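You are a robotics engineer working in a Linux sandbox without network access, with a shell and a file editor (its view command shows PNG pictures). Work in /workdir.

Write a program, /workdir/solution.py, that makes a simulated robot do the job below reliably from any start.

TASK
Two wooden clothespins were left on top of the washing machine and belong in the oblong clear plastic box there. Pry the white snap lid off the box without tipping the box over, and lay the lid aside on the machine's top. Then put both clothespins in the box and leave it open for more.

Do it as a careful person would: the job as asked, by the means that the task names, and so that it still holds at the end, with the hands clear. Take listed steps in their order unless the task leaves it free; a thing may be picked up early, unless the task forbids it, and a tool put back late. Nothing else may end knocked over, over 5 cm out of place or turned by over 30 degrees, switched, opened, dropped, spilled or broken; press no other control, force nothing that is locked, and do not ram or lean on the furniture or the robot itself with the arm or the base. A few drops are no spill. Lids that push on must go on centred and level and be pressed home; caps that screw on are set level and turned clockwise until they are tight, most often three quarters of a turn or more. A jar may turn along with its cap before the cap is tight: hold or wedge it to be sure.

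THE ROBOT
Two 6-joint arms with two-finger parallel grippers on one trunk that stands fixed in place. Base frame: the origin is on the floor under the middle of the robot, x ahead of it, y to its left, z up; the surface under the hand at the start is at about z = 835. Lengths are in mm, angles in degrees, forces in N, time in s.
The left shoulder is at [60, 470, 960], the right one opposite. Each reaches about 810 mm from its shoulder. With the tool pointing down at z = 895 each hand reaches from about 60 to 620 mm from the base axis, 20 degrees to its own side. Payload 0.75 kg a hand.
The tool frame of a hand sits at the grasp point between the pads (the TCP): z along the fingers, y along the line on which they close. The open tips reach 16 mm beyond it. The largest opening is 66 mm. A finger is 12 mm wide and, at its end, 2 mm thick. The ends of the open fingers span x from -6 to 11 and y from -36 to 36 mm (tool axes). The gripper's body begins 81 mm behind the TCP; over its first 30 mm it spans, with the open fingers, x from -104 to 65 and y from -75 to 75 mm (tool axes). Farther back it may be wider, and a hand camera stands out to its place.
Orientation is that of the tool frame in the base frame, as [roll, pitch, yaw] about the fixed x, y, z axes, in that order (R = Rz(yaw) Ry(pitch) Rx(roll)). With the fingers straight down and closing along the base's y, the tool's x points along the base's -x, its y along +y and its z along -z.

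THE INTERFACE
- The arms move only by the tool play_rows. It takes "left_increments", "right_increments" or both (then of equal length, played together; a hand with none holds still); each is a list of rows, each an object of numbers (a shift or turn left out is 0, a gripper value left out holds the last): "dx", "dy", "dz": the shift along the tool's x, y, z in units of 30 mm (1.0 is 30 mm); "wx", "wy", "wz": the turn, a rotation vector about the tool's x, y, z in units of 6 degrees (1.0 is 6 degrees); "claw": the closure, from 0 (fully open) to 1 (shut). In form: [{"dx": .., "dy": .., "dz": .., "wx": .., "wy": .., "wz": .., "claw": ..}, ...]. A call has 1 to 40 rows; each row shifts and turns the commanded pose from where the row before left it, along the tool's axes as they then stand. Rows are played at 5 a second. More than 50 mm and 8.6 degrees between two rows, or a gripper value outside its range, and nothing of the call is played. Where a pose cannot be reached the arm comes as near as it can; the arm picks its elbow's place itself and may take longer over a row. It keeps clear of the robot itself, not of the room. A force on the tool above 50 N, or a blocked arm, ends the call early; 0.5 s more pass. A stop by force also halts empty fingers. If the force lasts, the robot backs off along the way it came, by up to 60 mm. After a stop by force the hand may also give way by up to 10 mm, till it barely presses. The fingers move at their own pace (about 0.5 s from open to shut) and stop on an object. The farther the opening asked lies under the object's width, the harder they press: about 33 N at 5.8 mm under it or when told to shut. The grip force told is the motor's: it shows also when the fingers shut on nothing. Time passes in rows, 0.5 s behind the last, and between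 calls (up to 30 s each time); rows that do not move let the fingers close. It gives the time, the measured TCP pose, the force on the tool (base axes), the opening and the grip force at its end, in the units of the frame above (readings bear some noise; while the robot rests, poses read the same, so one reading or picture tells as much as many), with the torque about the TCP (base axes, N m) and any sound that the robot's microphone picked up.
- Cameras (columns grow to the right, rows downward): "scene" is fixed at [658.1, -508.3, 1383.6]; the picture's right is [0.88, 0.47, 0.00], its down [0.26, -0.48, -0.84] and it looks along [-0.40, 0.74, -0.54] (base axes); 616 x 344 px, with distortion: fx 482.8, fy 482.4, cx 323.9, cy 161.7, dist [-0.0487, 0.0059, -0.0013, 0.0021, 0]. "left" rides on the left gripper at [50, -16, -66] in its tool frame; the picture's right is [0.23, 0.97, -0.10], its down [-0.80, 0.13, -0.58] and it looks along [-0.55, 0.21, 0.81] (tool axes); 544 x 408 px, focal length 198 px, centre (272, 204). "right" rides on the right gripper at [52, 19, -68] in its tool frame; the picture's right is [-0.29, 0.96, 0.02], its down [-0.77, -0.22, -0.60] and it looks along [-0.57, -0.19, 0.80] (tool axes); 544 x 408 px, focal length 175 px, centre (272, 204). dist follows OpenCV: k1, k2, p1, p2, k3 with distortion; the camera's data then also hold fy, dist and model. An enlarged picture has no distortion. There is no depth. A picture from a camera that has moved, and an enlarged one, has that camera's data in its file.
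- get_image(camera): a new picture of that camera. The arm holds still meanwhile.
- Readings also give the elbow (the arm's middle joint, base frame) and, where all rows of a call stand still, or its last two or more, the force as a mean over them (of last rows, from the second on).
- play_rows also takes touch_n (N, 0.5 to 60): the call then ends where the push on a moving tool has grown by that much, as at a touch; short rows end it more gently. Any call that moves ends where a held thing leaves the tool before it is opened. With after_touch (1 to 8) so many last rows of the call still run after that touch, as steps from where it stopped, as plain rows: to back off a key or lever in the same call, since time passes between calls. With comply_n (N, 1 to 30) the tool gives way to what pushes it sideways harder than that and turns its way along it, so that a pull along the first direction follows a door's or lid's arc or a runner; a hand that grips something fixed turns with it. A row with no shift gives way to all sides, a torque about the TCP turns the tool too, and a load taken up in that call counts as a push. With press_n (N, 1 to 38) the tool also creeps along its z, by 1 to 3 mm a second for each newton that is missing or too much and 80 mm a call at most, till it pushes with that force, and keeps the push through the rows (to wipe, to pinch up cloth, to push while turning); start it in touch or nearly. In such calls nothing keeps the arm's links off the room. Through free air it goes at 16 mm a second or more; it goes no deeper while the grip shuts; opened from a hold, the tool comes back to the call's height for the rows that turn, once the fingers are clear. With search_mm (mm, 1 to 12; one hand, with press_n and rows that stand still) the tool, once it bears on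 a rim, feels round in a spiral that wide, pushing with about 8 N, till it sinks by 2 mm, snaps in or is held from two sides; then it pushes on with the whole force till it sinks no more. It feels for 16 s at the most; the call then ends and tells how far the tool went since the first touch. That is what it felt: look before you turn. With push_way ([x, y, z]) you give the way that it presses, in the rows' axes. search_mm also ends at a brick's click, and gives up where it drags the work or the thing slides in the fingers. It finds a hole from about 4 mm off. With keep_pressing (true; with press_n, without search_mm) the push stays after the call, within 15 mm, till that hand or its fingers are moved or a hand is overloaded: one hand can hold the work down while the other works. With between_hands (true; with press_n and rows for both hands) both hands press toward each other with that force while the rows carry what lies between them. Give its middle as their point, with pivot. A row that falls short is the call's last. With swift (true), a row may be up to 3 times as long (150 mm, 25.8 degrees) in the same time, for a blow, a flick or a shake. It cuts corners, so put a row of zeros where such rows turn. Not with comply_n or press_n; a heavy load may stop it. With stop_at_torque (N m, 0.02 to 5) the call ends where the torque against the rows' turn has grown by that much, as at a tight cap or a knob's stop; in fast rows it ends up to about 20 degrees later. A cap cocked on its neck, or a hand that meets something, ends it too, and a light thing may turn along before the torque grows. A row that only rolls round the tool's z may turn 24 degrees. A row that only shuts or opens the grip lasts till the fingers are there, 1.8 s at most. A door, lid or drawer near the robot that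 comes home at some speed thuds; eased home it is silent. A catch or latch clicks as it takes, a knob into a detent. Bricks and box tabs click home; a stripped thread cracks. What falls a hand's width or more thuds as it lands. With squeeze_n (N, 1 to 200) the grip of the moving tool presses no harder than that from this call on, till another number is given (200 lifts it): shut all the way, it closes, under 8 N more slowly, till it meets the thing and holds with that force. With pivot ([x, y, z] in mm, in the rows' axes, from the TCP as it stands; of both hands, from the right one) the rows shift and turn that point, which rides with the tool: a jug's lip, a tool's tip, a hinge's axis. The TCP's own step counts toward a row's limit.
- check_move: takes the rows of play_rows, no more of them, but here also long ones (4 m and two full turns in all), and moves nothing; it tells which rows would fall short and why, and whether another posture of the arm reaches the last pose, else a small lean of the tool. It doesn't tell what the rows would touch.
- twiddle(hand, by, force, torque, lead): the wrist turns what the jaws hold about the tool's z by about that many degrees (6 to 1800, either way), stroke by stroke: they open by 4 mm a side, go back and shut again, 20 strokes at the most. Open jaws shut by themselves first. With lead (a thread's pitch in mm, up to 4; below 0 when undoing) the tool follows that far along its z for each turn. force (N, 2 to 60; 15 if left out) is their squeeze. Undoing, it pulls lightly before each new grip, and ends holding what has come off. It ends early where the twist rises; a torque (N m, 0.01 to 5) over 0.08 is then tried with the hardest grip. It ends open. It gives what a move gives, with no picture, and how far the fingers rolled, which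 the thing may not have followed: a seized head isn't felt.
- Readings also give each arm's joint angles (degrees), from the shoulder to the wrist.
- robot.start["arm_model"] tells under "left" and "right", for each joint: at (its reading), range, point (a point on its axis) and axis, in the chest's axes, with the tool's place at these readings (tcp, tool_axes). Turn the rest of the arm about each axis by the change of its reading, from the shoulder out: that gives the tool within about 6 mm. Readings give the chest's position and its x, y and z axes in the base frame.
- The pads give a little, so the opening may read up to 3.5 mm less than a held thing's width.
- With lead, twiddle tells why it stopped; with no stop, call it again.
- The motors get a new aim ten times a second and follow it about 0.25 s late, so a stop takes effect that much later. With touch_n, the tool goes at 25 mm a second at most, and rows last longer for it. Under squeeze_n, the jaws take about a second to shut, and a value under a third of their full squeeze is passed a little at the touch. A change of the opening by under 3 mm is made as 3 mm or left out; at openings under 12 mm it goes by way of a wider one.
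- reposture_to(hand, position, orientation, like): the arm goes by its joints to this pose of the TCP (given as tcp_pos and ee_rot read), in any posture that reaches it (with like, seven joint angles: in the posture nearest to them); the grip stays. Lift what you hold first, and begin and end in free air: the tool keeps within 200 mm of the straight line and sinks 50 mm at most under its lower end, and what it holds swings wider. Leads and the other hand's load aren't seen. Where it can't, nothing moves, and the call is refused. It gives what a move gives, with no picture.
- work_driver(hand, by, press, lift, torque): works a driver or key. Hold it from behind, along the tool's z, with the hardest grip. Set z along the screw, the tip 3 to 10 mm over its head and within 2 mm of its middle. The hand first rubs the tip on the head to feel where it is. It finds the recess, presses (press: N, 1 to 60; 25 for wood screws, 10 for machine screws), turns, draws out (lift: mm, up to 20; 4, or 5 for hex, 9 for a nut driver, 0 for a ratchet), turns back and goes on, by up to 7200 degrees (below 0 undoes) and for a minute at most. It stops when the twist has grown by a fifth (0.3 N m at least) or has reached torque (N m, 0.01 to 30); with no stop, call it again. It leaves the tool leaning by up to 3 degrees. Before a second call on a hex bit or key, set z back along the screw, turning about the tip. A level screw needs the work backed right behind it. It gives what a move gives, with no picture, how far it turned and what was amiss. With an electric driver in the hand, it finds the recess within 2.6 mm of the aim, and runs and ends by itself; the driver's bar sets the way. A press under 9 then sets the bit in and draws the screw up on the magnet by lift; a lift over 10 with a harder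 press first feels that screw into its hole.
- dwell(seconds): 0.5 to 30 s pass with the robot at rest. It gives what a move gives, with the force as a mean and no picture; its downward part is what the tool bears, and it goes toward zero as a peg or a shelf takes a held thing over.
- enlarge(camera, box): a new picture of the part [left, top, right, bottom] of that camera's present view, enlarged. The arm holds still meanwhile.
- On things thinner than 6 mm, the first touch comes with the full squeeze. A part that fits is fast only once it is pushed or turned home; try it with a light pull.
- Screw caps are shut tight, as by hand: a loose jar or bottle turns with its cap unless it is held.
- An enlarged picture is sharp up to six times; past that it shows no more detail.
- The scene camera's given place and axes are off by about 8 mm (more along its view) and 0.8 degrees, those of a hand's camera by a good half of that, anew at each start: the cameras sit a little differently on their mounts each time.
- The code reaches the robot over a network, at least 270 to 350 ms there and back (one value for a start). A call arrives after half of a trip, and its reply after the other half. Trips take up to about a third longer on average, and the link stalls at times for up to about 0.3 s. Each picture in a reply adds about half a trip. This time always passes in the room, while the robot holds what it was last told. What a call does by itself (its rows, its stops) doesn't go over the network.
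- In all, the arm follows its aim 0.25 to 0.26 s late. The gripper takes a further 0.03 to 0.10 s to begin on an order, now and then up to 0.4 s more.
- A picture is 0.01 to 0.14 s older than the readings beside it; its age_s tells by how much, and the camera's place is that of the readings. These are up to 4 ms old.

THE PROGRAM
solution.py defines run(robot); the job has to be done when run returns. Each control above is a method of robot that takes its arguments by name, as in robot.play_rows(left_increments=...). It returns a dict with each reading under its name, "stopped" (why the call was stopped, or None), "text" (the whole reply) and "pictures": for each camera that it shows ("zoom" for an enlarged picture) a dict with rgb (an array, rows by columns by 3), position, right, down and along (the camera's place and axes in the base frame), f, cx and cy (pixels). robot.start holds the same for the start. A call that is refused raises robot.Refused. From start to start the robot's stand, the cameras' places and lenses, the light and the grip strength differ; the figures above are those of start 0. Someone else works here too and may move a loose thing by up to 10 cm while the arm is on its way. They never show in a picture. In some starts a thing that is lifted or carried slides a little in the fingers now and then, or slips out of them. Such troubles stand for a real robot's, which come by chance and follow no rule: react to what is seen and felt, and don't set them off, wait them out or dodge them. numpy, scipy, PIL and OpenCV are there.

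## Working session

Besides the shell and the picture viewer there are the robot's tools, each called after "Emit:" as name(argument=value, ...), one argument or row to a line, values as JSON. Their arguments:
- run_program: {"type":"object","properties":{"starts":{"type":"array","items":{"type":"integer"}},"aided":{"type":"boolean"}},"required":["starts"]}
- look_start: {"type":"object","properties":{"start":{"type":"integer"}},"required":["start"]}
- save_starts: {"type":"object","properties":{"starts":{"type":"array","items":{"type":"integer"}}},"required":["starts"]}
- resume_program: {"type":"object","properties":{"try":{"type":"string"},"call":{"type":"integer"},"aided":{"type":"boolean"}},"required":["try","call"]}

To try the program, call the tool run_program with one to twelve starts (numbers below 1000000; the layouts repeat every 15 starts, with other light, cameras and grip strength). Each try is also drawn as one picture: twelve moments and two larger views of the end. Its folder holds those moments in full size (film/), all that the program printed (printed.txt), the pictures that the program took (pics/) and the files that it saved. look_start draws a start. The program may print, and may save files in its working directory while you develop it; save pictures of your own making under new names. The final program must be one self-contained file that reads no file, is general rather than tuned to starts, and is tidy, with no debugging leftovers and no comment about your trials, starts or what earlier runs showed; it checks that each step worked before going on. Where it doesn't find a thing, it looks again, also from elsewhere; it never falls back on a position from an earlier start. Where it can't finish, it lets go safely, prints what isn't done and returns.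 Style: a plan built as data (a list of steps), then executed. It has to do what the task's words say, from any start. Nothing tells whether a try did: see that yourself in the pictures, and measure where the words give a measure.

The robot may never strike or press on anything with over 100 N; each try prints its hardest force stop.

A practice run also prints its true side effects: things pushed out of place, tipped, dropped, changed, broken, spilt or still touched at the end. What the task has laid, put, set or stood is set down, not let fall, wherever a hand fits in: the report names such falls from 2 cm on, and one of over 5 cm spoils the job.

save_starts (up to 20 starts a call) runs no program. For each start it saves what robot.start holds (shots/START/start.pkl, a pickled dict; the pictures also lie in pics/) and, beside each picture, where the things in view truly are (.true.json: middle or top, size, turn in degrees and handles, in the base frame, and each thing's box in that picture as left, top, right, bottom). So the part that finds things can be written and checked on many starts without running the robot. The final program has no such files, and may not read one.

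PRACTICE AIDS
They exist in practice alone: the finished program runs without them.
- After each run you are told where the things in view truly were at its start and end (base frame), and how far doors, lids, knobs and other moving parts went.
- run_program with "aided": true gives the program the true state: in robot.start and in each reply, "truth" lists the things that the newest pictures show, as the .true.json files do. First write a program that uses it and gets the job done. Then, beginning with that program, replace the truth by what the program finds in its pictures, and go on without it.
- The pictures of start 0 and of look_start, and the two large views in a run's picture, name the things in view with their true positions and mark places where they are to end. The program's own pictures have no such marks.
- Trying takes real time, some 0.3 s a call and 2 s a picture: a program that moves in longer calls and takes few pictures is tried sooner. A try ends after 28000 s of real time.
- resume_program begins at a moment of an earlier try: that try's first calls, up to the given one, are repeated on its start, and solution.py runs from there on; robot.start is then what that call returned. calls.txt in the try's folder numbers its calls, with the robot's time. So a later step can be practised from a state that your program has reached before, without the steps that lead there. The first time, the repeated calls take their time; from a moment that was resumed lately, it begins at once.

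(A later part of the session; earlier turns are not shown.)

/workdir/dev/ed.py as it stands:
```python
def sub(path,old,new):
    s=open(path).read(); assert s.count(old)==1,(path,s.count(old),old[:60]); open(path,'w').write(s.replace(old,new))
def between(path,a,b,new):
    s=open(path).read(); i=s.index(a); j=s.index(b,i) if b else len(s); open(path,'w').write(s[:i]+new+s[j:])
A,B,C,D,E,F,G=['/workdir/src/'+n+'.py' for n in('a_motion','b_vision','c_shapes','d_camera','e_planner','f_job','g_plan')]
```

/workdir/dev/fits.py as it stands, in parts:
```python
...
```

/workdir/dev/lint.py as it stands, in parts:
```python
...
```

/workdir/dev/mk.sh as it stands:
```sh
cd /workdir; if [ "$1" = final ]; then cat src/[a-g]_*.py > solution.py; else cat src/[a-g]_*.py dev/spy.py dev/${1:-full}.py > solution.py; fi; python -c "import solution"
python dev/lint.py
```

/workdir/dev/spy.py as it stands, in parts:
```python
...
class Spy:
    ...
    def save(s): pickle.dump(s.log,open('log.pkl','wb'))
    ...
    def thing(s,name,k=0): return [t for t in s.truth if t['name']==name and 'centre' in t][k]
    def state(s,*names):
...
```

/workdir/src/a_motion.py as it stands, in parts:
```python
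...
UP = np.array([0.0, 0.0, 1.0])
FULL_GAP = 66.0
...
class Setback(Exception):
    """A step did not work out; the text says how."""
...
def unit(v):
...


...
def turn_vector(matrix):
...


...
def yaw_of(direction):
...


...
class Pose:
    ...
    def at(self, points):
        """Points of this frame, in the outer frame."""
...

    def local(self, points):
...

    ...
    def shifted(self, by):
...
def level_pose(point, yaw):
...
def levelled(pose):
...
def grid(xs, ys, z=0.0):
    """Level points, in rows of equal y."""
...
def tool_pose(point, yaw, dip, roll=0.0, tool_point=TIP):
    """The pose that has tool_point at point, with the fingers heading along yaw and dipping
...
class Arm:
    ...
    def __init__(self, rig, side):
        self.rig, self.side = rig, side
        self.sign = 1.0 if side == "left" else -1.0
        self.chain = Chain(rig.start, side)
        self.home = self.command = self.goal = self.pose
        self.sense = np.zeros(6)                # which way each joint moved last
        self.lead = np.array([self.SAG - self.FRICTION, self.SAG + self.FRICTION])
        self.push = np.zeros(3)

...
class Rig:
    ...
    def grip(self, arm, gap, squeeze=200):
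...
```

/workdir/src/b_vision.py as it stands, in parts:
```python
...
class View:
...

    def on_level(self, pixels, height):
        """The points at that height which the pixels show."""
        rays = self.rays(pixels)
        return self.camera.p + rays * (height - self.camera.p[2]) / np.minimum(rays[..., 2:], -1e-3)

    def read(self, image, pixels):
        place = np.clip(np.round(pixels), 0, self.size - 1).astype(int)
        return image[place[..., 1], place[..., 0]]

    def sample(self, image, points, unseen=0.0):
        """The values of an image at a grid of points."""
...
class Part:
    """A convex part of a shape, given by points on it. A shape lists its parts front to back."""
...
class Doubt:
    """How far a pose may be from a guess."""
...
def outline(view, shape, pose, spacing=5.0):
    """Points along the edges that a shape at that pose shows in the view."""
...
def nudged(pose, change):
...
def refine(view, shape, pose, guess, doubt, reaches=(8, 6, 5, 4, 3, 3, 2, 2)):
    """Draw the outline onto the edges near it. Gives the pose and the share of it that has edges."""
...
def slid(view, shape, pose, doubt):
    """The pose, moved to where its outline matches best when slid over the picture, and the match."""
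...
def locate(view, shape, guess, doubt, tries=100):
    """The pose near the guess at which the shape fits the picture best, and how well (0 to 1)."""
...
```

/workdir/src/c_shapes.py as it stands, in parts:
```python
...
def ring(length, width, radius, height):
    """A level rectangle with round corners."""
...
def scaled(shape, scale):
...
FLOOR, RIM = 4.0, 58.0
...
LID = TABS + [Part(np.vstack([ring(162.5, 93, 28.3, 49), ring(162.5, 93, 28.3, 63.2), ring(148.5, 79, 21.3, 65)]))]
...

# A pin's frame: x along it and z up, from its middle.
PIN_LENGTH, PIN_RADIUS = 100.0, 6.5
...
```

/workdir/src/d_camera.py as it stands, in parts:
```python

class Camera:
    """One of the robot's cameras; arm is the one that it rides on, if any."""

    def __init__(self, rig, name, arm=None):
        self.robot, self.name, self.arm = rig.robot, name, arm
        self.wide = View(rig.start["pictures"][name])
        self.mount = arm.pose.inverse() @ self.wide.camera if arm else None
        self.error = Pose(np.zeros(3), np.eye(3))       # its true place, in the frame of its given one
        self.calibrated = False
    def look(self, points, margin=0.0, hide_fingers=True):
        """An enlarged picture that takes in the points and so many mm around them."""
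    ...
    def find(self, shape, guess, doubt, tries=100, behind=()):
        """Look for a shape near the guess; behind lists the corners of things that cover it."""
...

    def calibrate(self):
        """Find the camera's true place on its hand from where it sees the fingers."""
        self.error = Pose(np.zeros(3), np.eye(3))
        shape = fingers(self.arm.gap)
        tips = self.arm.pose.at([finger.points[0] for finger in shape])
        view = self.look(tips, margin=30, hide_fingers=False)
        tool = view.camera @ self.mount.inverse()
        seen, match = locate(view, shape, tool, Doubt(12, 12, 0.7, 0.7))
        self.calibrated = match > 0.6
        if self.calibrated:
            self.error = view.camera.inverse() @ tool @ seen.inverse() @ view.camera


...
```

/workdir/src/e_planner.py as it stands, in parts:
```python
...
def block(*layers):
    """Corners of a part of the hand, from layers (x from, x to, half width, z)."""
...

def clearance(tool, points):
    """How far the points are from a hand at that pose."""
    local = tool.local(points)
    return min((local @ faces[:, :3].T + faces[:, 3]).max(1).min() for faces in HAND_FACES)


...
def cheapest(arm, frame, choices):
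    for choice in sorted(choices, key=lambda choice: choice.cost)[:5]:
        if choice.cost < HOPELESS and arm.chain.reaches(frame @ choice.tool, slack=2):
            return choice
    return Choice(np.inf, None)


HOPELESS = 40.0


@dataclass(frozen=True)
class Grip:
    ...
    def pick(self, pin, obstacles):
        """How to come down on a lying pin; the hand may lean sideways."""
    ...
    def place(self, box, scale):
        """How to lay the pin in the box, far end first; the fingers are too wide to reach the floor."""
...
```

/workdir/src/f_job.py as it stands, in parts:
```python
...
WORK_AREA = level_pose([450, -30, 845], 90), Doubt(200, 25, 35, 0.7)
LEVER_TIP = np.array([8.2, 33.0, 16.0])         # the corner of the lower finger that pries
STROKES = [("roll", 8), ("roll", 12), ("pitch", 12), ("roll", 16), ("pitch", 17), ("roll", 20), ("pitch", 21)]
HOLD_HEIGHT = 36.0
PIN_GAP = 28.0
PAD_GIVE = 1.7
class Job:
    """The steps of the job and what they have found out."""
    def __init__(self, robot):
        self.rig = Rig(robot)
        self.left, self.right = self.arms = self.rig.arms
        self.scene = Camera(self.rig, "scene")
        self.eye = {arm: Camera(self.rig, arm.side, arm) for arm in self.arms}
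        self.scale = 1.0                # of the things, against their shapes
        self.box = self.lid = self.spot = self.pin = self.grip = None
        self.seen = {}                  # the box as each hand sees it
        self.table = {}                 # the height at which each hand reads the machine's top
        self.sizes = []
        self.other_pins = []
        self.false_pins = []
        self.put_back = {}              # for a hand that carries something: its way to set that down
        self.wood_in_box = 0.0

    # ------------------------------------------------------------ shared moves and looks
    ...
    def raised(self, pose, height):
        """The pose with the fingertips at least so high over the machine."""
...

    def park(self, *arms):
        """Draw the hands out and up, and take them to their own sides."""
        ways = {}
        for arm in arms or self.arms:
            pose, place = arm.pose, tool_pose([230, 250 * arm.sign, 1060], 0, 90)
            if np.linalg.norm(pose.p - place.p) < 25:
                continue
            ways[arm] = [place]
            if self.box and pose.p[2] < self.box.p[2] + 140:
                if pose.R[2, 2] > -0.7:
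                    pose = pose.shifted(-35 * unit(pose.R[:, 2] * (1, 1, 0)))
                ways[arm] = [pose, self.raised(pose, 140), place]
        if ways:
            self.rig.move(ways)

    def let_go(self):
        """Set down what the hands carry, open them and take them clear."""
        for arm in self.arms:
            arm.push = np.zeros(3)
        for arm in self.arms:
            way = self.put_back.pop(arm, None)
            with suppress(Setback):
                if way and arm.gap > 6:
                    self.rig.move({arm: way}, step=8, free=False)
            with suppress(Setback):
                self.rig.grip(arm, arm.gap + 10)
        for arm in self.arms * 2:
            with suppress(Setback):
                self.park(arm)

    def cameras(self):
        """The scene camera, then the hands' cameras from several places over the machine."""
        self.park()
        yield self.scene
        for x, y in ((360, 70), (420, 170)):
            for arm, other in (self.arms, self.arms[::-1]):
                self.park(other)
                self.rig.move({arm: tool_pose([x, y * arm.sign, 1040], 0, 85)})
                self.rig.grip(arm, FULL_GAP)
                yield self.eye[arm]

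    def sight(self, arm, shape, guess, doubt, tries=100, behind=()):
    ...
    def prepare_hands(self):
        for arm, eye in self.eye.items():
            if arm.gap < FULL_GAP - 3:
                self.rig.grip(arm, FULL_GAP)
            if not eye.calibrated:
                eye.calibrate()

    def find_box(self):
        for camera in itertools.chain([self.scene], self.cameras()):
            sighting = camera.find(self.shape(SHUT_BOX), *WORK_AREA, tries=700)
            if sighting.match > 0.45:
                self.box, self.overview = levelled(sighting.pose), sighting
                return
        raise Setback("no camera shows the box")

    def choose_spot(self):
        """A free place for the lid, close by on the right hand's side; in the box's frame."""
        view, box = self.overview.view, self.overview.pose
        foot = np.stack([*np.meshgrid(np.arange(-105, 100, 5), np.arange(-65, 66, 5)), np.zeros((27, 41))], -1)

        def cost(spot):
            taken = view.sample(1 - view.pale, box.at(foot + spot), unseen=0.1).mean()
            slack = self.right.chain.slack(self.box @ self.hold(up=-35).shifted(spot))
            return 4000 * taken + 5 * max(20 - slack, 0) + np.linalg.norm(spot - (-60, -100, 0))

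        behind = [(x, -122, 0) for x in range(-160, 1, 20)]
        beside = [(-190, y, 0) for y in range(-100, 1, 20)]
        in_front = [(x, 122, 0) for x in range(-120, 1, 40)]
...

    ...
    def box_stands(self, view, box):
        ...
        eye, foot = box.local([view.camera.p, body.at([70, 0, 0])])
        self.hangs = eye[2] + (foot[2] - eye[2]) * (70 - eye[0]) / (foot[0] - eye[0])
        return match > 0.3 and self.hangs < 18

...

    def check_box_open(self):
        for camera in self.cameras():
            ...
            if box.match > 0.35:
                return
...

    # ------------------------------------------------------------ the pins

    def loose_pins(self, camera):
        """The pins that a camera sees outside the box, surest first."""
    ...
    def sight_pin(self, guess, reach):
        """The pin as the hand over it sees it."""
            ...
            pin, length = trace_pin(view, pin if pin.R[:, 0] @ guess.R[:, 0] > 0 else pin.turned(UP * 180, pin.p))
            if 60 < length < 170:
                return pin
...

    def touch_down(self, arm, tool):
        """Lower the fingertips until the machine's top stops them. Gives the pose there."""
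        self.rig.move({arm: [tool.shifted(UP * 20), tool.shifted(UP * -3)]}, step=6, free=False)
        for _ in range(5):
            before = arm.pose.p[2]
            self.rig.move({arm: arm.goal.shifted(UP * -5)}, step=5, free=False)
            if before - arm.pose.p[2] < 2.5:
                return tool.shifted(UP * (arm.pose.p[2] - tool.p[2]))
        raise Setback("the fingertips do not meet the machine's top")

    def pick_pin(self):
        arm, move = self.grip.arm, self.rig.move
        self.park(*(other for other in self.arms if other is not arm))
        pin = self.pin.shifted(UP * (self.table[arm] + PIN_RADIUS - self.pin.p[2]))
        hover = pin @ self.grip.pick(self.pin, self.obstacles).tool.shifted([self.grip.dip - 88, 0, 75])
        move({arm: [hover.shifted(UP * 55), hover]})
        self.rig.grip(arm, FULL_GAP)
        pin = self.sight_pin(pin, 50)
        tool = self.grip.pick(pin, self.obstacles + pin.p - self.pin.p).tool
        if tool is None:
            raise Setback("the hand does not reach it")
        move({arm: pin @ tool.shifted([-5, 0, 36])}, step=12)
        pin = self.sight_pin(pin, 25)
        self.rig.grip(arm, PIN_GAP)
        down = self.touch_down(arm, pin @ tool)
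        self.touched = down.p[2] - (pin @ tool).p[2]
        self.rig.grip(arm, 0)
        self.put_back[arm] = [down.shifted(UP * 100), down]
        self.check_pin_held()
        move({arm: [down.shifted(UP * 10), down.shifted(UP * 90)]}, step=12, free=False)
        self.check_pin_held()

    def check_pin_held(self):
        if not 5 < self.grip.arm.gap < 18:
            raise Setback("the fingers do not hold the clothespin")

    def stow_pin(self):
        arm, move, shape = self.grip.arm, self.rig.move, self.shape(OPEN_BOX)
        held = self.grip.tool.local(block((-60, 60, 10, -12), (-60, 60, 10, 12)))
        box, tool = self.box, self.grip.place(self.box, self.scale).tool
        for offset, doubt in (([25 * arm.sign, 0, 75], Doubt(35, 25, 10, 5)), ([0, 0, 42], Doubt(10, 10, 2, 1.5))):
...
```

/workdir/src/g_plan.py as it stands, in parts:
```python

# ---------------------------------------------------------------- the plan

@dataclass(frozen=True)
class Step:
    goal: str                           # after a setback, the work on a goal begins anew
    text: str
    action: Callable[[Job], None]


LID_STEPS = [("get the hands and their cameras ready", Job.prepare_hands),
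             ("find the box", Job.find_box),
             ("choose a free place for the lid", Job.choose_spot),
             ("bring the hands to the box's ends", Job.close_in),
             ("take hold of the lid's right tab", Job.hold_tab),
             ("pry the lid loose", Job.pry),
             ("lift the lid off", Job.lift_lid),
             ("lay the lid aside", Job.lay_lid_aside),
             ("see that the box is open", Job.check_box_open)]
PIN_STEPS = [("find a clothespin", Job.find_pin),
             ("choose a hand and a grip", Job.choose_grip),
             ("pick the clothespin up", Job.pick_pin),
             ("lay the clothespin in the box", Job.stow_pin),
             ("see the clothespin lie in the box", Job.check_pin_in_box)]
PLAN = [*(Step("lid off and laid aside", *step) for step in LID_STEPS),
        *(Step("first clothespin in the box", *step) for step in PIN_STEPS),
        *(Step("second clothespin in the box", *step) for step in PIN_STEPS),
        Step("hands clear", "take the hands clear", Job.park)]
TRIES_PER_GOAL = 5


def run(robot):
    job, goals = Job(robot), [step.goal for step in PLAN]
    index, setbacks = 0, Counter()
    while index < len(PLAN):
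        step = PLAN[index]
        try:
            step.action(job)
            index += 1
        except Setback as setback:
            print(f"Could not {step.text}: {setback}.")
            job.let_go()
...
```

```bash
cd /workdir/dev && cat > e1.py <<'E'
from ed import *
sub(A,"        self.home = self.command = self.goal = self.pose","        self.command = self.goal = self.pose")
between(B,"    def on_level(","    def read(","")
between(C,"BODY = ","# A pin's frame",'''FLANGE = np.vstack([ring(155, 86, 24.6, 52.6), ring(155, 86, 24.6, RIM)])
BODY = np.vstack([ring(134.5, 63.5, 18, 0), ring(141, 70, 21.3, 4.6), ring(146.3, 78, 21.6, 53)])
SHUT_BOX = LID + [Part(BODY, weight=0.7)]
OPEN_BOX = [Part(FLANGE, dark=True, opaque=False), Part(BODY, weight=0.7, dark=True)]
BOX_FOOT = [Part(FLANGE, weight=0.1, dark=True), Part(BODY, dark=True)]

''')
sub(E,'''

HOPELESS = 40.0
''','')
sub(E,"def clearance(","HOPELESS = 40.0                         # the cost from which a pose is not tried\n\n\ndef clearance(")
sub(E,"15)\n\n\nHOPELESS","15)\nHOPELESS")
sub(F,"np.stack([*np.meshgrid(np.arange(-105, 100, 5), np.arange(-65, 66, 5)), np.zeros((27, 41))], -1)","grid(np.arange(-105, 100, 5), np.arange(-65, 66, 5))")
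sub(F,"PIN_GAP = 28.0","PIN_GAP = 30.0")
sub(F,"        self.wood_in_box = 0.0\n","        self.box_is_open = False\n        self.stowed = 0                 # pins in the box\n        self.wood_in_box = 0.0          # in units of what one pin shows\n")
sub(F,"        self.hangs = eye[2] +","        height = eye[2] +")
sub(F,"self.hangs < 18","height < 18")
between(F,"    def check_box_open(","    # ------------------------------------------------------------ the pins",'''    def find_open_box(self):
        for camera in self.cameras():
            tilt = 4 if camera.arm else 1
            box = camera.search(self.shape(OPEN_BOX), self.box, Doubt(35, 15, 10, tilt))
            if box.match > GOOD_MATCH:
                lid = camera.search(self.shape(LID), self.lid, Doubt(35, 15, 15, tilt))
                self.box, self.box_is_open = levelled(box.pose), True
                self.lid = lid.pose if lid.match > GOOD_MATCH else self.lid
                return
        raise Setback("no camera shows the open box")

''')
sub(F,"if sighting.match > 0.45:","if sighting.match > GOOD_MATCH:")
sub(D,'''class Camera:''','''GOOD_MATCH = 0.45


class Camera:''')
sub(D,'''    def calibrate(self):''','''    def search(self, shape, guess, doubt):
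        """Look for a shape near the guess and, failing that, as far off as someone may have put it."""
        sighting = self.find(shape, guess, doubt, 200)
        if sighting.match < GOOD_MATCH + 0.1:
            afar = self.find(shape, guess, replace(doubt, level=140, yaw=45), 900)
            return max(sighting, afar, key=lambda found: found.match)
        return sighting

    def calibrate(self):''')
sub(F,"            if 60 < length < 170:","            if 55 < length < 180:")
between(F,"    def touch_down(",None,'''    def touch_down(self, arm, tool):
        """Lower the fingertips until something stops them. Gives how far above the pose that is."""
        lag = arm.pose.p[2] - arm.goal.p[2]
        for height in range(28, -45, -8):
            self.rig.move({arm: tool.shifted(UP * height)}, step=6, free=False)
            reached = arm.pose.p[2] - tool.p[2]
            if reached - height > max(lag, 0) + 4.5:
                return reached
            lag = min(lag, reached - height)
        raise Setback("the fingertips do not meet the machine's top")

    def straddle_pin(self):
        """Set the fingertips down on both sides of the pin. The camera places it well only
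        if its height is known, so it looks again if they land higher or lower than foreseen."""
        arm, move = self.grip.arm, self.rig.move
        self.park(*(other for other in self.arms if other is not arm))
        pin = self.pin.shifted(UP * (self.table[arm] + PIN_RADIUS - self.pin.p[2]))
        hover = pin @ self.grip.pick(self.pin, self.obstacles).tool.shifted([self.grip.dip - 88, 0, 90])
        move({arm: [hover.shifted(UP * 45), hover]})
        self.rig.grip(arm, FULL_GAP)
        pin = self.sight_pin(pin, 55)
        tool = self.grip.pick(pin, self.obstacles + pin.p - self.pin.p).tool
        if tool is None:
            raise Setback("the hand does not reach it")
        for height in (45, 34, 34):
            move({arm: pin @ tool.shifted([-5, 0, height])}, step=12, free=height > 40)
            self.open_wide(arm)
            pin = self.sight_pin(pin, 35)
            self.rig.grip(arm, PIN_GAP)
            miss = self.touch_down(arm, pin @ tool) + 2
            pin = pin.shifted(UP * miss)
            if abs(miss) < 8:
                move({arm: pin @ tool.shifted(UP * -3)}, step=6, free=False)
                return
        raise Setback("the fingertips do not land where they should")

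    def check_pin_held(self):
        if not 5 < self.grip.arm.gap < 18:
            raise Setback("the fingers do not hold the clothespin")

    def pick_pin(self):
        arm = self.grip.arm
        down = arm.goal
        self.rig.grip(arm, 0)
        self.check_pin_held()
        self.put_back[arm] = [down.shifted(UP * 110), down]
        self.rig.move({arm: [down.shifted(UP * 10), down.shifted(UP * 110)]}, step=12, free=False)
        self.check_pin_held()

    def stow_pin(self):
        arm, move, shape = self.grip.arm, self.rig.move, self.shape(OPEN_BOX)
        held = self.grip.tool.local(block((-60, 60, 10, -12), (-60, 60, 10, 12)))
        box, tool = self.box, self.grip.place(self.box, self.scale).tool
        back = arm.sign * (20 + 0.5 * (88 - self.grip.dip))
        for offset, doubt in (([1.3 * back, 0, 115], Doubt(35, 28, 10, 6)), ([0.6 * back, 0, 72], Doubt(12, 10, 2, 2))):
            move({arm: box @ tool.shifted(offset)}, step=14)
            self.check_pin_held()
            box = self.sight(arm, shape, box, doubt, 300, behind=[arm.pose.at(held)]).pose
            tool = self.grip.place(box, self.scale).tool or tool
        self.put_back[arm] = [box @ tool]
        move({arm: [box @ tool.shifted(UP * 50), box @ tool.shifted(UP * -2)]}, step=6, free=False)
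        self.rig.grip(arm, 2 * PIN_RADIUS + 8)
        del self.put_back[arm]
        move({arm: [box @ tool.shifted(UP * 50), box @ tool.shifted([back, 0, 100])]}, step=10, free=False)
        self.seen[arm] = box

    def wood_seen(self, camera, box):
        """How much wood a camera over the box sees in it, in units of one pin."""
        floor = box.at(grid(np.arange(-74, 75), np.arange(-38, 39), FLOOR + PIN_RADIUS) * self.scale)
        view = camera.look(floor.reshape(-1, 3)[::50], margin=25)
        return view.sample(view.wood, floor).sum() / (PIN_LENGTH * 2 * PIN_RADIUS)

    def check_pin_in_box(self):
        """One pin may hide the other; then it has to do that none is left outside."""
        arm = self.grip.arm
        self.open_wide(arm)
        wood = self.wood_seen(self.eye[arm], self.seen[arm])
        if wood < 0.4:
            raise Setback("the box shows no wood")
        if wood < self.wood_in_box + 0.3 and self.loose_pins(next(self.cameras())):
            raise Setback("the box shows no more wood than before")
        self.wood_in_box, self.stowed = wood, self.stowed + 1
''')
sub(F,'''    def let_go(self):''','''    def open_wide(self, arm):
        if arm.gap < FULL_GAP - 3:
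            self.rig.grip(arm, FULL_GAP)

    def let_go(self):''')
sub(F,'''            if arm.gap < FULL_GAP - 3:
                self.rig.grip(arm, FULL_GAP)
            if not''','''            self.open_wide(arm)
            if not''')
sub(F,'''                self.rig.grip(arm, FULL_GAP)
                yield''','''                self.open_wide(arm)
                yield''')
sub(F,'''        self.rig.grip(arm, FULL_GAP)
        pin = self.sight_pin(pin, 55)''','''        self.open_wide(arm)
        pin = self.sight_pin(pin, 55)''')
open(G,'w').write('''

# ---------------------------------------------------------------- the plan

@dataclass(frozen=True)
class Goal:
    text: str
    met: Callable[[Job], bool]


@dataclass(frozen=True)
class Step:
    goal: Goal
    text: str
    action: Callable[[Job], None]       # raises Setback if it does not work out


LID_ASIDE = Goal("lid off and laid aside", lambda job: job.box_is_open)
FIRST_PIN = Goal("first clothespin in the box", lambda job: job.stowed >= 1)
SECOND_PIN = Goal("second clothespin in the box", lambda job: job.stowed >= 2)
HANDS_CLEAR = Goal("hands clear", lambda job: all(map(job.is_parked, job.arms)))

LID_STEPS = [("get the hands and their cameras ready", Job.prepare_hands),
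             ("find the box", Job.find_box),
             ("choose a free place for the lid", Job.choose_spot),
             ("bring the hands to the box's ends", Job.close_in),
             ("take hold of the lid's right tab", Job.hold_tab),
             ("pry the lid loose", Job.pry),
             ("lift the lid off", Job.lift_lid),
             ("lay the lid aside", Job.lay_lid_aside),
             ("see that the box is open", Job.find_open_box)]
PIN_STEPS = [("find the open box", Job.find_open_box),
             ("find a clothespin", Job.find_pin),
             ("choose a hand and a grip", Job.choose_grip),
             ("set the fingers down around the clothespin", Job.straddle_pin),
             ("pick the clothespin up", Job.pick_pin),
             ("lay the clothespin in the box", Job.stow_pin),
             ("see the clothespin lie in the box", Job.check_pin_in_box)]
PLAN = [*(Step(LID_ASIDE, *step) for step in LID_STEPS),
        *(Step(FIRST_PIN, *step) for step in PIN_STEPS),
        *(Step(SECOND_PIN, *step) for step in PIN_STEPS),
        Step(HANDS_CLEAR, "take the hands clear", Job.park)]
TRIES_PER_GOAL = 5


def run(robot):
    """Work through the plan. After a setback the hands let go and the work on that goal begins anew."""
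    job, goals = Job(robot), [step.goal for step in PLAN]
    index, setbacks = 0, Counter()
    while index < len(PLAN) and setbacks[goals[index]] < TRIES_PER_GOAL:
        step = PLAN[index]
        try:
            if not step.goal.met(job):
                step.action(job)
            index += 1
        except Setback as setback:
            print(f"Could not {step.text}: {setback}.")
            job.let_go()
            setbacks[step.goal] += 1
            index = goals.index(step.goal)
    undone = [goal.text for goal in dict.fromkeys(goals) if not goal.met(job)]
    print(f"Not done: {'; '.join(undone)}." if undone else "Done: the lid lies aside and both clothespins are in the box.")
''')
between(F,"    def park(self","    def open_wide",'''    def is_parked(self, arm):
        return np.linalg.norm(arm.pose.p - PARKED[arm.side].p) < 25

    def park(self, *arms):
        """Draw the hands out and up, and take them to their own sides."""
        ways = {}
        for arm in itertools.filterfalse(self.is_parked, arms or self.arms):
            pose, ways[arm] = arm.pose, [PARKED[arm.side]]
            if self.box and pose.p[2] < self.box.p[2] + 140:
                if pose.R[2, 2] > -0.7:
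                    pose = pose.shifted(-35 * unit(pose.R[:, 2] * (1, 1, 0)))
                ways[arm] = [pose, self.raised(pose, 140), PARKED[arm.side]]
        if ways:
            self.rig.move(ways)

''')
sub(F,"LEVER_TIP = ",'PARKED = {"left": tool_pose([230, 250, 1060], 0, 90), "right": tool_pose([230, -250, 1060], 0, 90)}\nLEVER_TIP = ')
E
python e1.py && cat > full.py <<'E'
_run=run
def run(robot):
    global PLAN
    r=Spy(robot); out=open('out.txt','w'); notes=[]
    def say(*a): print(*a,file=out,flush=True)
    def tap(name):
        f=getattr(Job,name)
        def g(*a,**k):
            v=f(*a,**k); notes.append(f'{name[:5]}={round(float(v),2 if abs(v)<3 else 0)}'); return v
        setattr(Job,name,g)
    for name in('touch_down','slope_of_lid','box_stands','wood_seen'): tap(name)
    def wrap(step):
        def act(job):
            r.tag=step.action.__name__; n=len(r.log); err=''; notes.clear(); r.job=job
            try: step.action(job)
            except Setback as e: err='!! '+str(e)[:200]; raise
            finally:
                fits=[round(f['match'],2) for l in r.log[n:] for f in l[1].get('fits',[])]
                extra={'hold_tab':lambda:np.round([*job.sizes,job.scale],3).tolist(),'choose_spot':lambda:job.spot,
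                  'choose_grip':lambda:f'{job.grip.arm.side} {job.grip.dip} {job.grip.offset} {job.grip.pick(job.pin,job.obstacles).cost:.0f} {job.grip.place(job.box,job.scale).cost:.0f}'}.get(r.tag,lambda:'')
                try: extra=extra()
                except Exception: extra=''
                say(f"#{n}-{len(r.log)-1} t{job.rig.readings['time']:.0f} {r.tag} f{r.n-len(fits)}{fits} {extra} {' '.join(notes)} gap {job.left.gap:.1f} {job.right.gap:.1f}",[l[3]['heard'] for l in r.log[n:] if l[3].get('heard')] or '',r.state('box','pin' if 'pin' in r.tag else 'lid') if err or r.tag in('hold_tab','pry','lift_lid','lay_lid_aside','pick_pin','stow_pin') else '',err)
        return replace(step,action=act)
    PLAN=[wrap(s) for s in PLAN]
    try: _run(r)
    finally: r.save()
E
cd .. && sh dev/mk.sh && cd dev && cat > t3.py <<'E'
from fits import *
# new shapes on old pictures
for f in fits('021*',['find_box','close_in','pry','check_box_open','stow_pin']):
    s=np.abs(f['shape'][0].points).max()/(81.3 if len(f['shape'])>2 else 77.5)
    sh={4:SHUT_BOX,3:LID,2:OPEN_BOX}[len(f['shape'])]
    if f['tag']=='stow_pin' and f['doubt'].level<20: continue
    p,m=locate(f['view'],scaled(sh,s),f['guess'],f['doubt'],max(f['tries'],200))
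    extra=''
    if f['tag']=='find_box': extra=round(locate(f['view'],scaled(OPEN_BOX,s),p,Doubt(35,15,10,1),200)[1],2)
    print(f['run'][9:],f['tag'][:6],round(f['match'],2),round(m,2),np.round(p.p-f['pose'].p),extra,end=' | ')
E
python t3.py
```

```text
undefined set() set() unused {'time', 'thing'}
0 find_b 0.7 0.7 [ 0. -0.  0.] 0.38 | 0 close_ 0.65 0.65 [-0. -0.  0.]  | 0 close_ 0.67 0.67 [ 0. -0.  0.]  | 0 close_ 0.76 0.76 [-0.  0.  0.]  | 0 close_ 0.7 0.7 [-0. -0. -0.]  | 0 pry 0.72 0.72 [ 0. -0. -0.]  | 0 check_ 0.65 0.65 [-0.  0. -0.]  | 0 check_ 0.8 0.8 [0. 0. 0.]  | 0 stow_p 0.68 0.6 [-1.  1.  2.]  | 0 stow_p 0.61 0.61 [-1. -2. -0.]  | 12 find_b 0.83 0.83 [0. 0. 0.] 0.26 | 12 close_ 0.66 0.66 [-0.  0.  0.]  | 12 close_ 0.58 0.58 [0. 0. 0.]  | 12 close_ 0.78 0.8 [ 0. -0.  0.]  | 12 close_ 0.57 0.57 [ 0.  0. -0.]  | 12 pry 0.78 0.78 [-0.  0.  0.]  | 12 check_ 0.7 0.65 [-0. -2. -2.]  | 12 check_ 0.88 0.88 [0. 0. 0.]  | 12 stow_p 0.57 0.54 [-3.  0.  0.]  | 12 stow_p 0.67 0.52 [ 2. -3.  1.]  | 12 stow_p 0.64 0.38 [  2.  14. -39.]  | 12 stow_p 0.62 0.41 [ -6. -30. -39.]  | 3 find_b 0.73 0.73 [-1. -2. -3.] 0.26 | 3 close_ 0.73 0.74 [-0.  0.  0.]  | 3 close_ 0.72 0.72 [ 0.  0. -0.]  | 3 close_ 0.8 0.8 [ 0. -0.  0.]  | 3 close_ 0.82 0.84 [-0. -0.  0.]  | 3 pry 0.78 0.78 [-0.  0.  0.]  | 3 pry 0.79 0.79 [ 0.  0. -0.]  | 3 check_ 0.67 0.64 [ 0. -0. -0.]  | 3 check_ 0.83 0.83 [0. 0. 0.]  | 3 stow_p 0.7 0.42 [ 3. -1. -9.]  | 3 stow_p 0.57 0.42 [-1.  2. -6.]  | 
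```

```bash
cd /workdir/dev && cat > t4.py <<'E'
from fits import *
from multiprocessing import Pool
def locate2(view, shape, guess, doubt, tries=100):
    def merit(fit):
        return fit[1] * np.sqrt(outline(view, shape, fit[0]).seen)
    def around(poses, count, part):
        near = Doubt(*np.array(astuple(doubt)) * part)
        return [slid(view, shape, nudged(pose, draw * near.sizes), near) for pose in poses for draw in chance.uniform(-1, 1, (count, 6))]
    chance = np.random.default_rng(0)
    fits = [slid(view, shape, guess, doubt)] + around([guess], tries, 1.0)
    for keep, part in STAGES:
        fits = sorted(fits, key=lambda fit: -fit[1])[:keep]
        fits = [max([slid(view,shape,pose,Doubt(*np.array(astuple(doubt)) * part))]+around([pose], 8, part), key=lambda fit: fit[1]) for pose, _ in fits]
    best = max((refine(view, shape, pose, guess, doubt) for pose, _ in fits), key=merit)
    close = Doubt(*np.minimum(astuple(doubt), (6, 6, 3, 3)))
    for draw in chance.uniform(-1, 1, (NF, 6)):
        pose, _ = slid(view, shape, nudged(best[0], draw * close.sizes), close)
        best = max(best, refine(view, shape, pose, guess, doubt), key=merit)
    return refine(view, shape, best[0], guess, doubt, reaches=(3, 2, 2))
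FS=[f for f in fits('021*',['stow_pin']) if f['doubt'].level>20]
def one(a):
    global STAGES,NF
    i,fn,tries,STAGES,NF=a; f=FS[i]; b=thing(f['x']['truth'],'food box'); s=np.mean(np.array(b['size'][:2])/(155,86)); sh=scaled(OPEN_BOX,s)
    g=level_pose([*b['centre'][:2],b['foot_top_z'][0]],b['yaw'])
    if f['run']=='021_start12': g=g.shifted([3,0,-9])
    ref,_=locate(f['view'],sh,g,Doubt(8,6,3,5),60); out=[]
    for k in range(4):
        d=np.random.default_rng(k+10*i).uniform(-1,1,4)*(25,25,20,6); gg=level_pose(ref.p+d[:3],yaw_of(ref.R[:,0])+d[3]); t=time.time()
        p,m=globals()[fn](f['view'],sh,gg,Doubt(35,28,10,6),tries); out.append((np.linalg.norm(p.at([0,0,40])-ref.at([0,0,40])),time.time()-t))
    return out
if __name__=='__main__':
  for cfg in[('locate',300,0,0),('locate',1000,0,0),('locate2',300,((30,.3),(15,.2),(10,.1)),10),('locate2',300,((30,.3),(15,.2),(10,.1)),25),('locate2',200,((20,.3),(10,.15)),20)]:
    with Pool(2) as P: r=np.array(P.map(one,[(i,*cfg) for i in range(len(FS))]))
    print(cfg,'bad>3',(r[...,0]>3).sum(),'>10',(r[...,0]>10).sum(),'of',r[...,0].size,'t',r[...,1].mean().round(2))
E
OMP_NUM_THREADS=1 python t4.py
```

```text
('locate', 300, 0, 0) bad>3 14 >10 7 of 32 t 0.48
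('locate', 1000, 0, 0) bad>3 8 >10 5 of 32 t 1.23
('locate2', 300, ((30, 0.3), (15, 0.2), (10, 0.1)), 10) bad>3 1 >10 0 of 32 t 0.94
('locate2', 300, ((30, 0.3), (15, 0.2), (10, 0.1)), 25) bad>3 0 >10 0 of 32 t 1.08
('locate2', 200, ((20, 0.3), (10, 0.15)), 20) bad>3 3 >10 0 of 32 t 0.72
```

```bash
cd /workdir/dev && cat > e2.py <<'E'
from ed import *
between(B,"def locate(",None,'''def locate(view, shape, guess, doubt, tries=100):
    """The pose near the guess at which the shape fits the picture best, and how well (0 to 1).
    Poses are drawn at random, then ever closer around the best of them."""
    def drawn(pose, count, spread):
        changes = np.vstack([np.zeros(6), chance.uniform(-1, 1, (count, 6)) * spread.sizes])
        return [slid(view, shape, nudged(pose, change), spread) for change in changes]

    def best(fits, count=1):
        return [pose for pose, _ in sorted(fits, key=lambda fit: -fit[1])[:count]]

    def refined(poses):
        fits = [refine(view, shape, pose, guess, doubt) for pose in poses]
        return best((pose, match * np.sqrt(outline(view, shape, pose).seen)) for pose, match in fits)[0]

    chance = np.random.default_rng(0)
    rough = drawn(guess, tries, doubt)
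    for keep, part in ((30, 0.3), (15, 0.2), (10, 0.1)):
        closer = Doubt(*np.multiply(astuple(doubt), part))
        rough = [max(drawn(pose, 8, closer), key=lambda fit: fit[1]) for pose in best(rough, keep)]
    found = refined(best(rough, 10))
    for _ in range(3):
        found = refined([found, *best(drawn(found, 10, Doubt(*np.minimum(astuple(doubt), (6, 6, 3, 3)))), 7)])
    return refine(view, shape, found, guess, doubt, reaches=(3, 2, 2))
''')
E
python e2.py; sed -i "s/for cfg in\[.*\]:/for cfg in[('locate',300,0,0),('locate',150,0,0)]:/" t4.py; OMP_NUM_THREADS=1 python t4.py; python t3.py; cd ..; sh dev/mk.sh
```

```text
('locate', 300, 0, 0) bad>3 1 >10 1 of 32 t 1.05
('locate', 150, 0, 0) bad>3 2 >10 1 of 32 t 0.97
0 find_b 0.7 0.7 [ 0. -0.  0.] 0.38 | 0 close_ 0.65 0.65 [-0. -0.  0.]  | 0 close_ 0.67 0.67 [ 0. -0.  0.]  | 0 close_ 0.76 0.76 [-0.  0.  0.]  | 0 close_ 0.7 0.75 [1. 3. 5.]  | 0 pry 0.72 0.72 [ 0. -0. -0.]  | 0 check_ 0.65 0.65 [-0.  0. -0.]  | 0 check_ 0.8 0.73 [ -3.  10. -10.]  | 0 stow_p 0.68 0.6 [-1.  1.  2.]  | 0 stow_p 0.61 0.61 [-1. -2. -0.]  | 12 find_b 0.83 0.83 [0. 0. 0.] 0.26 | 12 close_ 0.66 0.66 [-0.  0.  0.]  | 12 close_ 0.58 0.58 [0. 0. 0.]  | 12 close_ 0.78 0.8 [ 0. -0.  0.]  | 12 close_ 0.57 0.64 [-1.  2.  6.]  | 12 pry 0.78 0.78 [-0.  0.  0.]  | 12 check_ 0.7 0.65 [-0. -2. -2.]  | 12 check_ 0.88 0.88 [-0. -0. -0.]  | 12 stow_p 0.57 0.68 [-1.  2.  5.]  | 12 stow_p 0.67 0.6 [  4. -21.  -2.]  | 12 stow_p 0.64 0.61 [-0. -0. -0.]  | 12 stow_p 0.62 0.62 [-0. -0. -0.]  | 3 find_b 0.73 0.73 [-0.  0.  0.] 0.26 | 3 close_ 0.73 0.74 [-0.  0.  0.]  | 3 close_ 0.72 0.72 [ 0.  0. -0.]  | 3 close_ 0.8 0.8 [ 0. -0.  0.]  | 3 close_ 0.82 0.84 [-0. -0.  0.]  | 3 pry 0.78 0.78 [-0.  0.  0.]  | 3 pry 0.79 0.79 [ 0.  0. -0.]  | 3 check_ 0.67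 0.64 [ 0. -0. -0.]  | 3 check_ 0.83 0.83 [ 0. -0. -0.]  | 3 stow_p 0.7 0.66 [-0. -2.  3.]  | 3 stow_p 0.57 0.58 [-1.  0.  1.]  | undefined set() set() unused {'thing', 'time'}
```

```bash
cd /workdir/dev && cat > t3.py <<'E'
from fits import *
ims=[]
for f in fits('021* 018*',['close_in']):
    if f['cam']!='right' or f['doubt'].level>20: continue
    s=np.abs(f['shape'][0].points).max()/81.3; sh=scaled(SHUT_BOX,s)
    p,m=locate(f['view'],sh,f['guess'],f['doubt'],100)
    print(f['run'],round(f['match'],2),round(m,2),np.round(p.at([-81,0,45])-f['pose'].at([-81,0,45]),1),np.round(p.p-f['pose'].p),turn_vector(p.R@f['guess'].R.T),turn_vector(f['pose'].R@f['guess'].R.T))
E
python t3.py
```

```text
021_start0 0.7 0.73 [-0.  -0.1  0. ] [-0.  2.  5.] [3.6 0.3 0.3] [ 0.3 -0.1  0.5]
021_start12 0.57 0.57 [-0.   0.1  0. ] [ 0.  0. -0.] [ 0.1  0.1 -1.2] [ 0.2  0.1 -0.9]
021_start3 0.82 0.84 [-0.  -0.1  0. ] [-0. -0.  0.] [ 2.1 -0.7  0.4] [ 2.1 -0.7  0.4]
```

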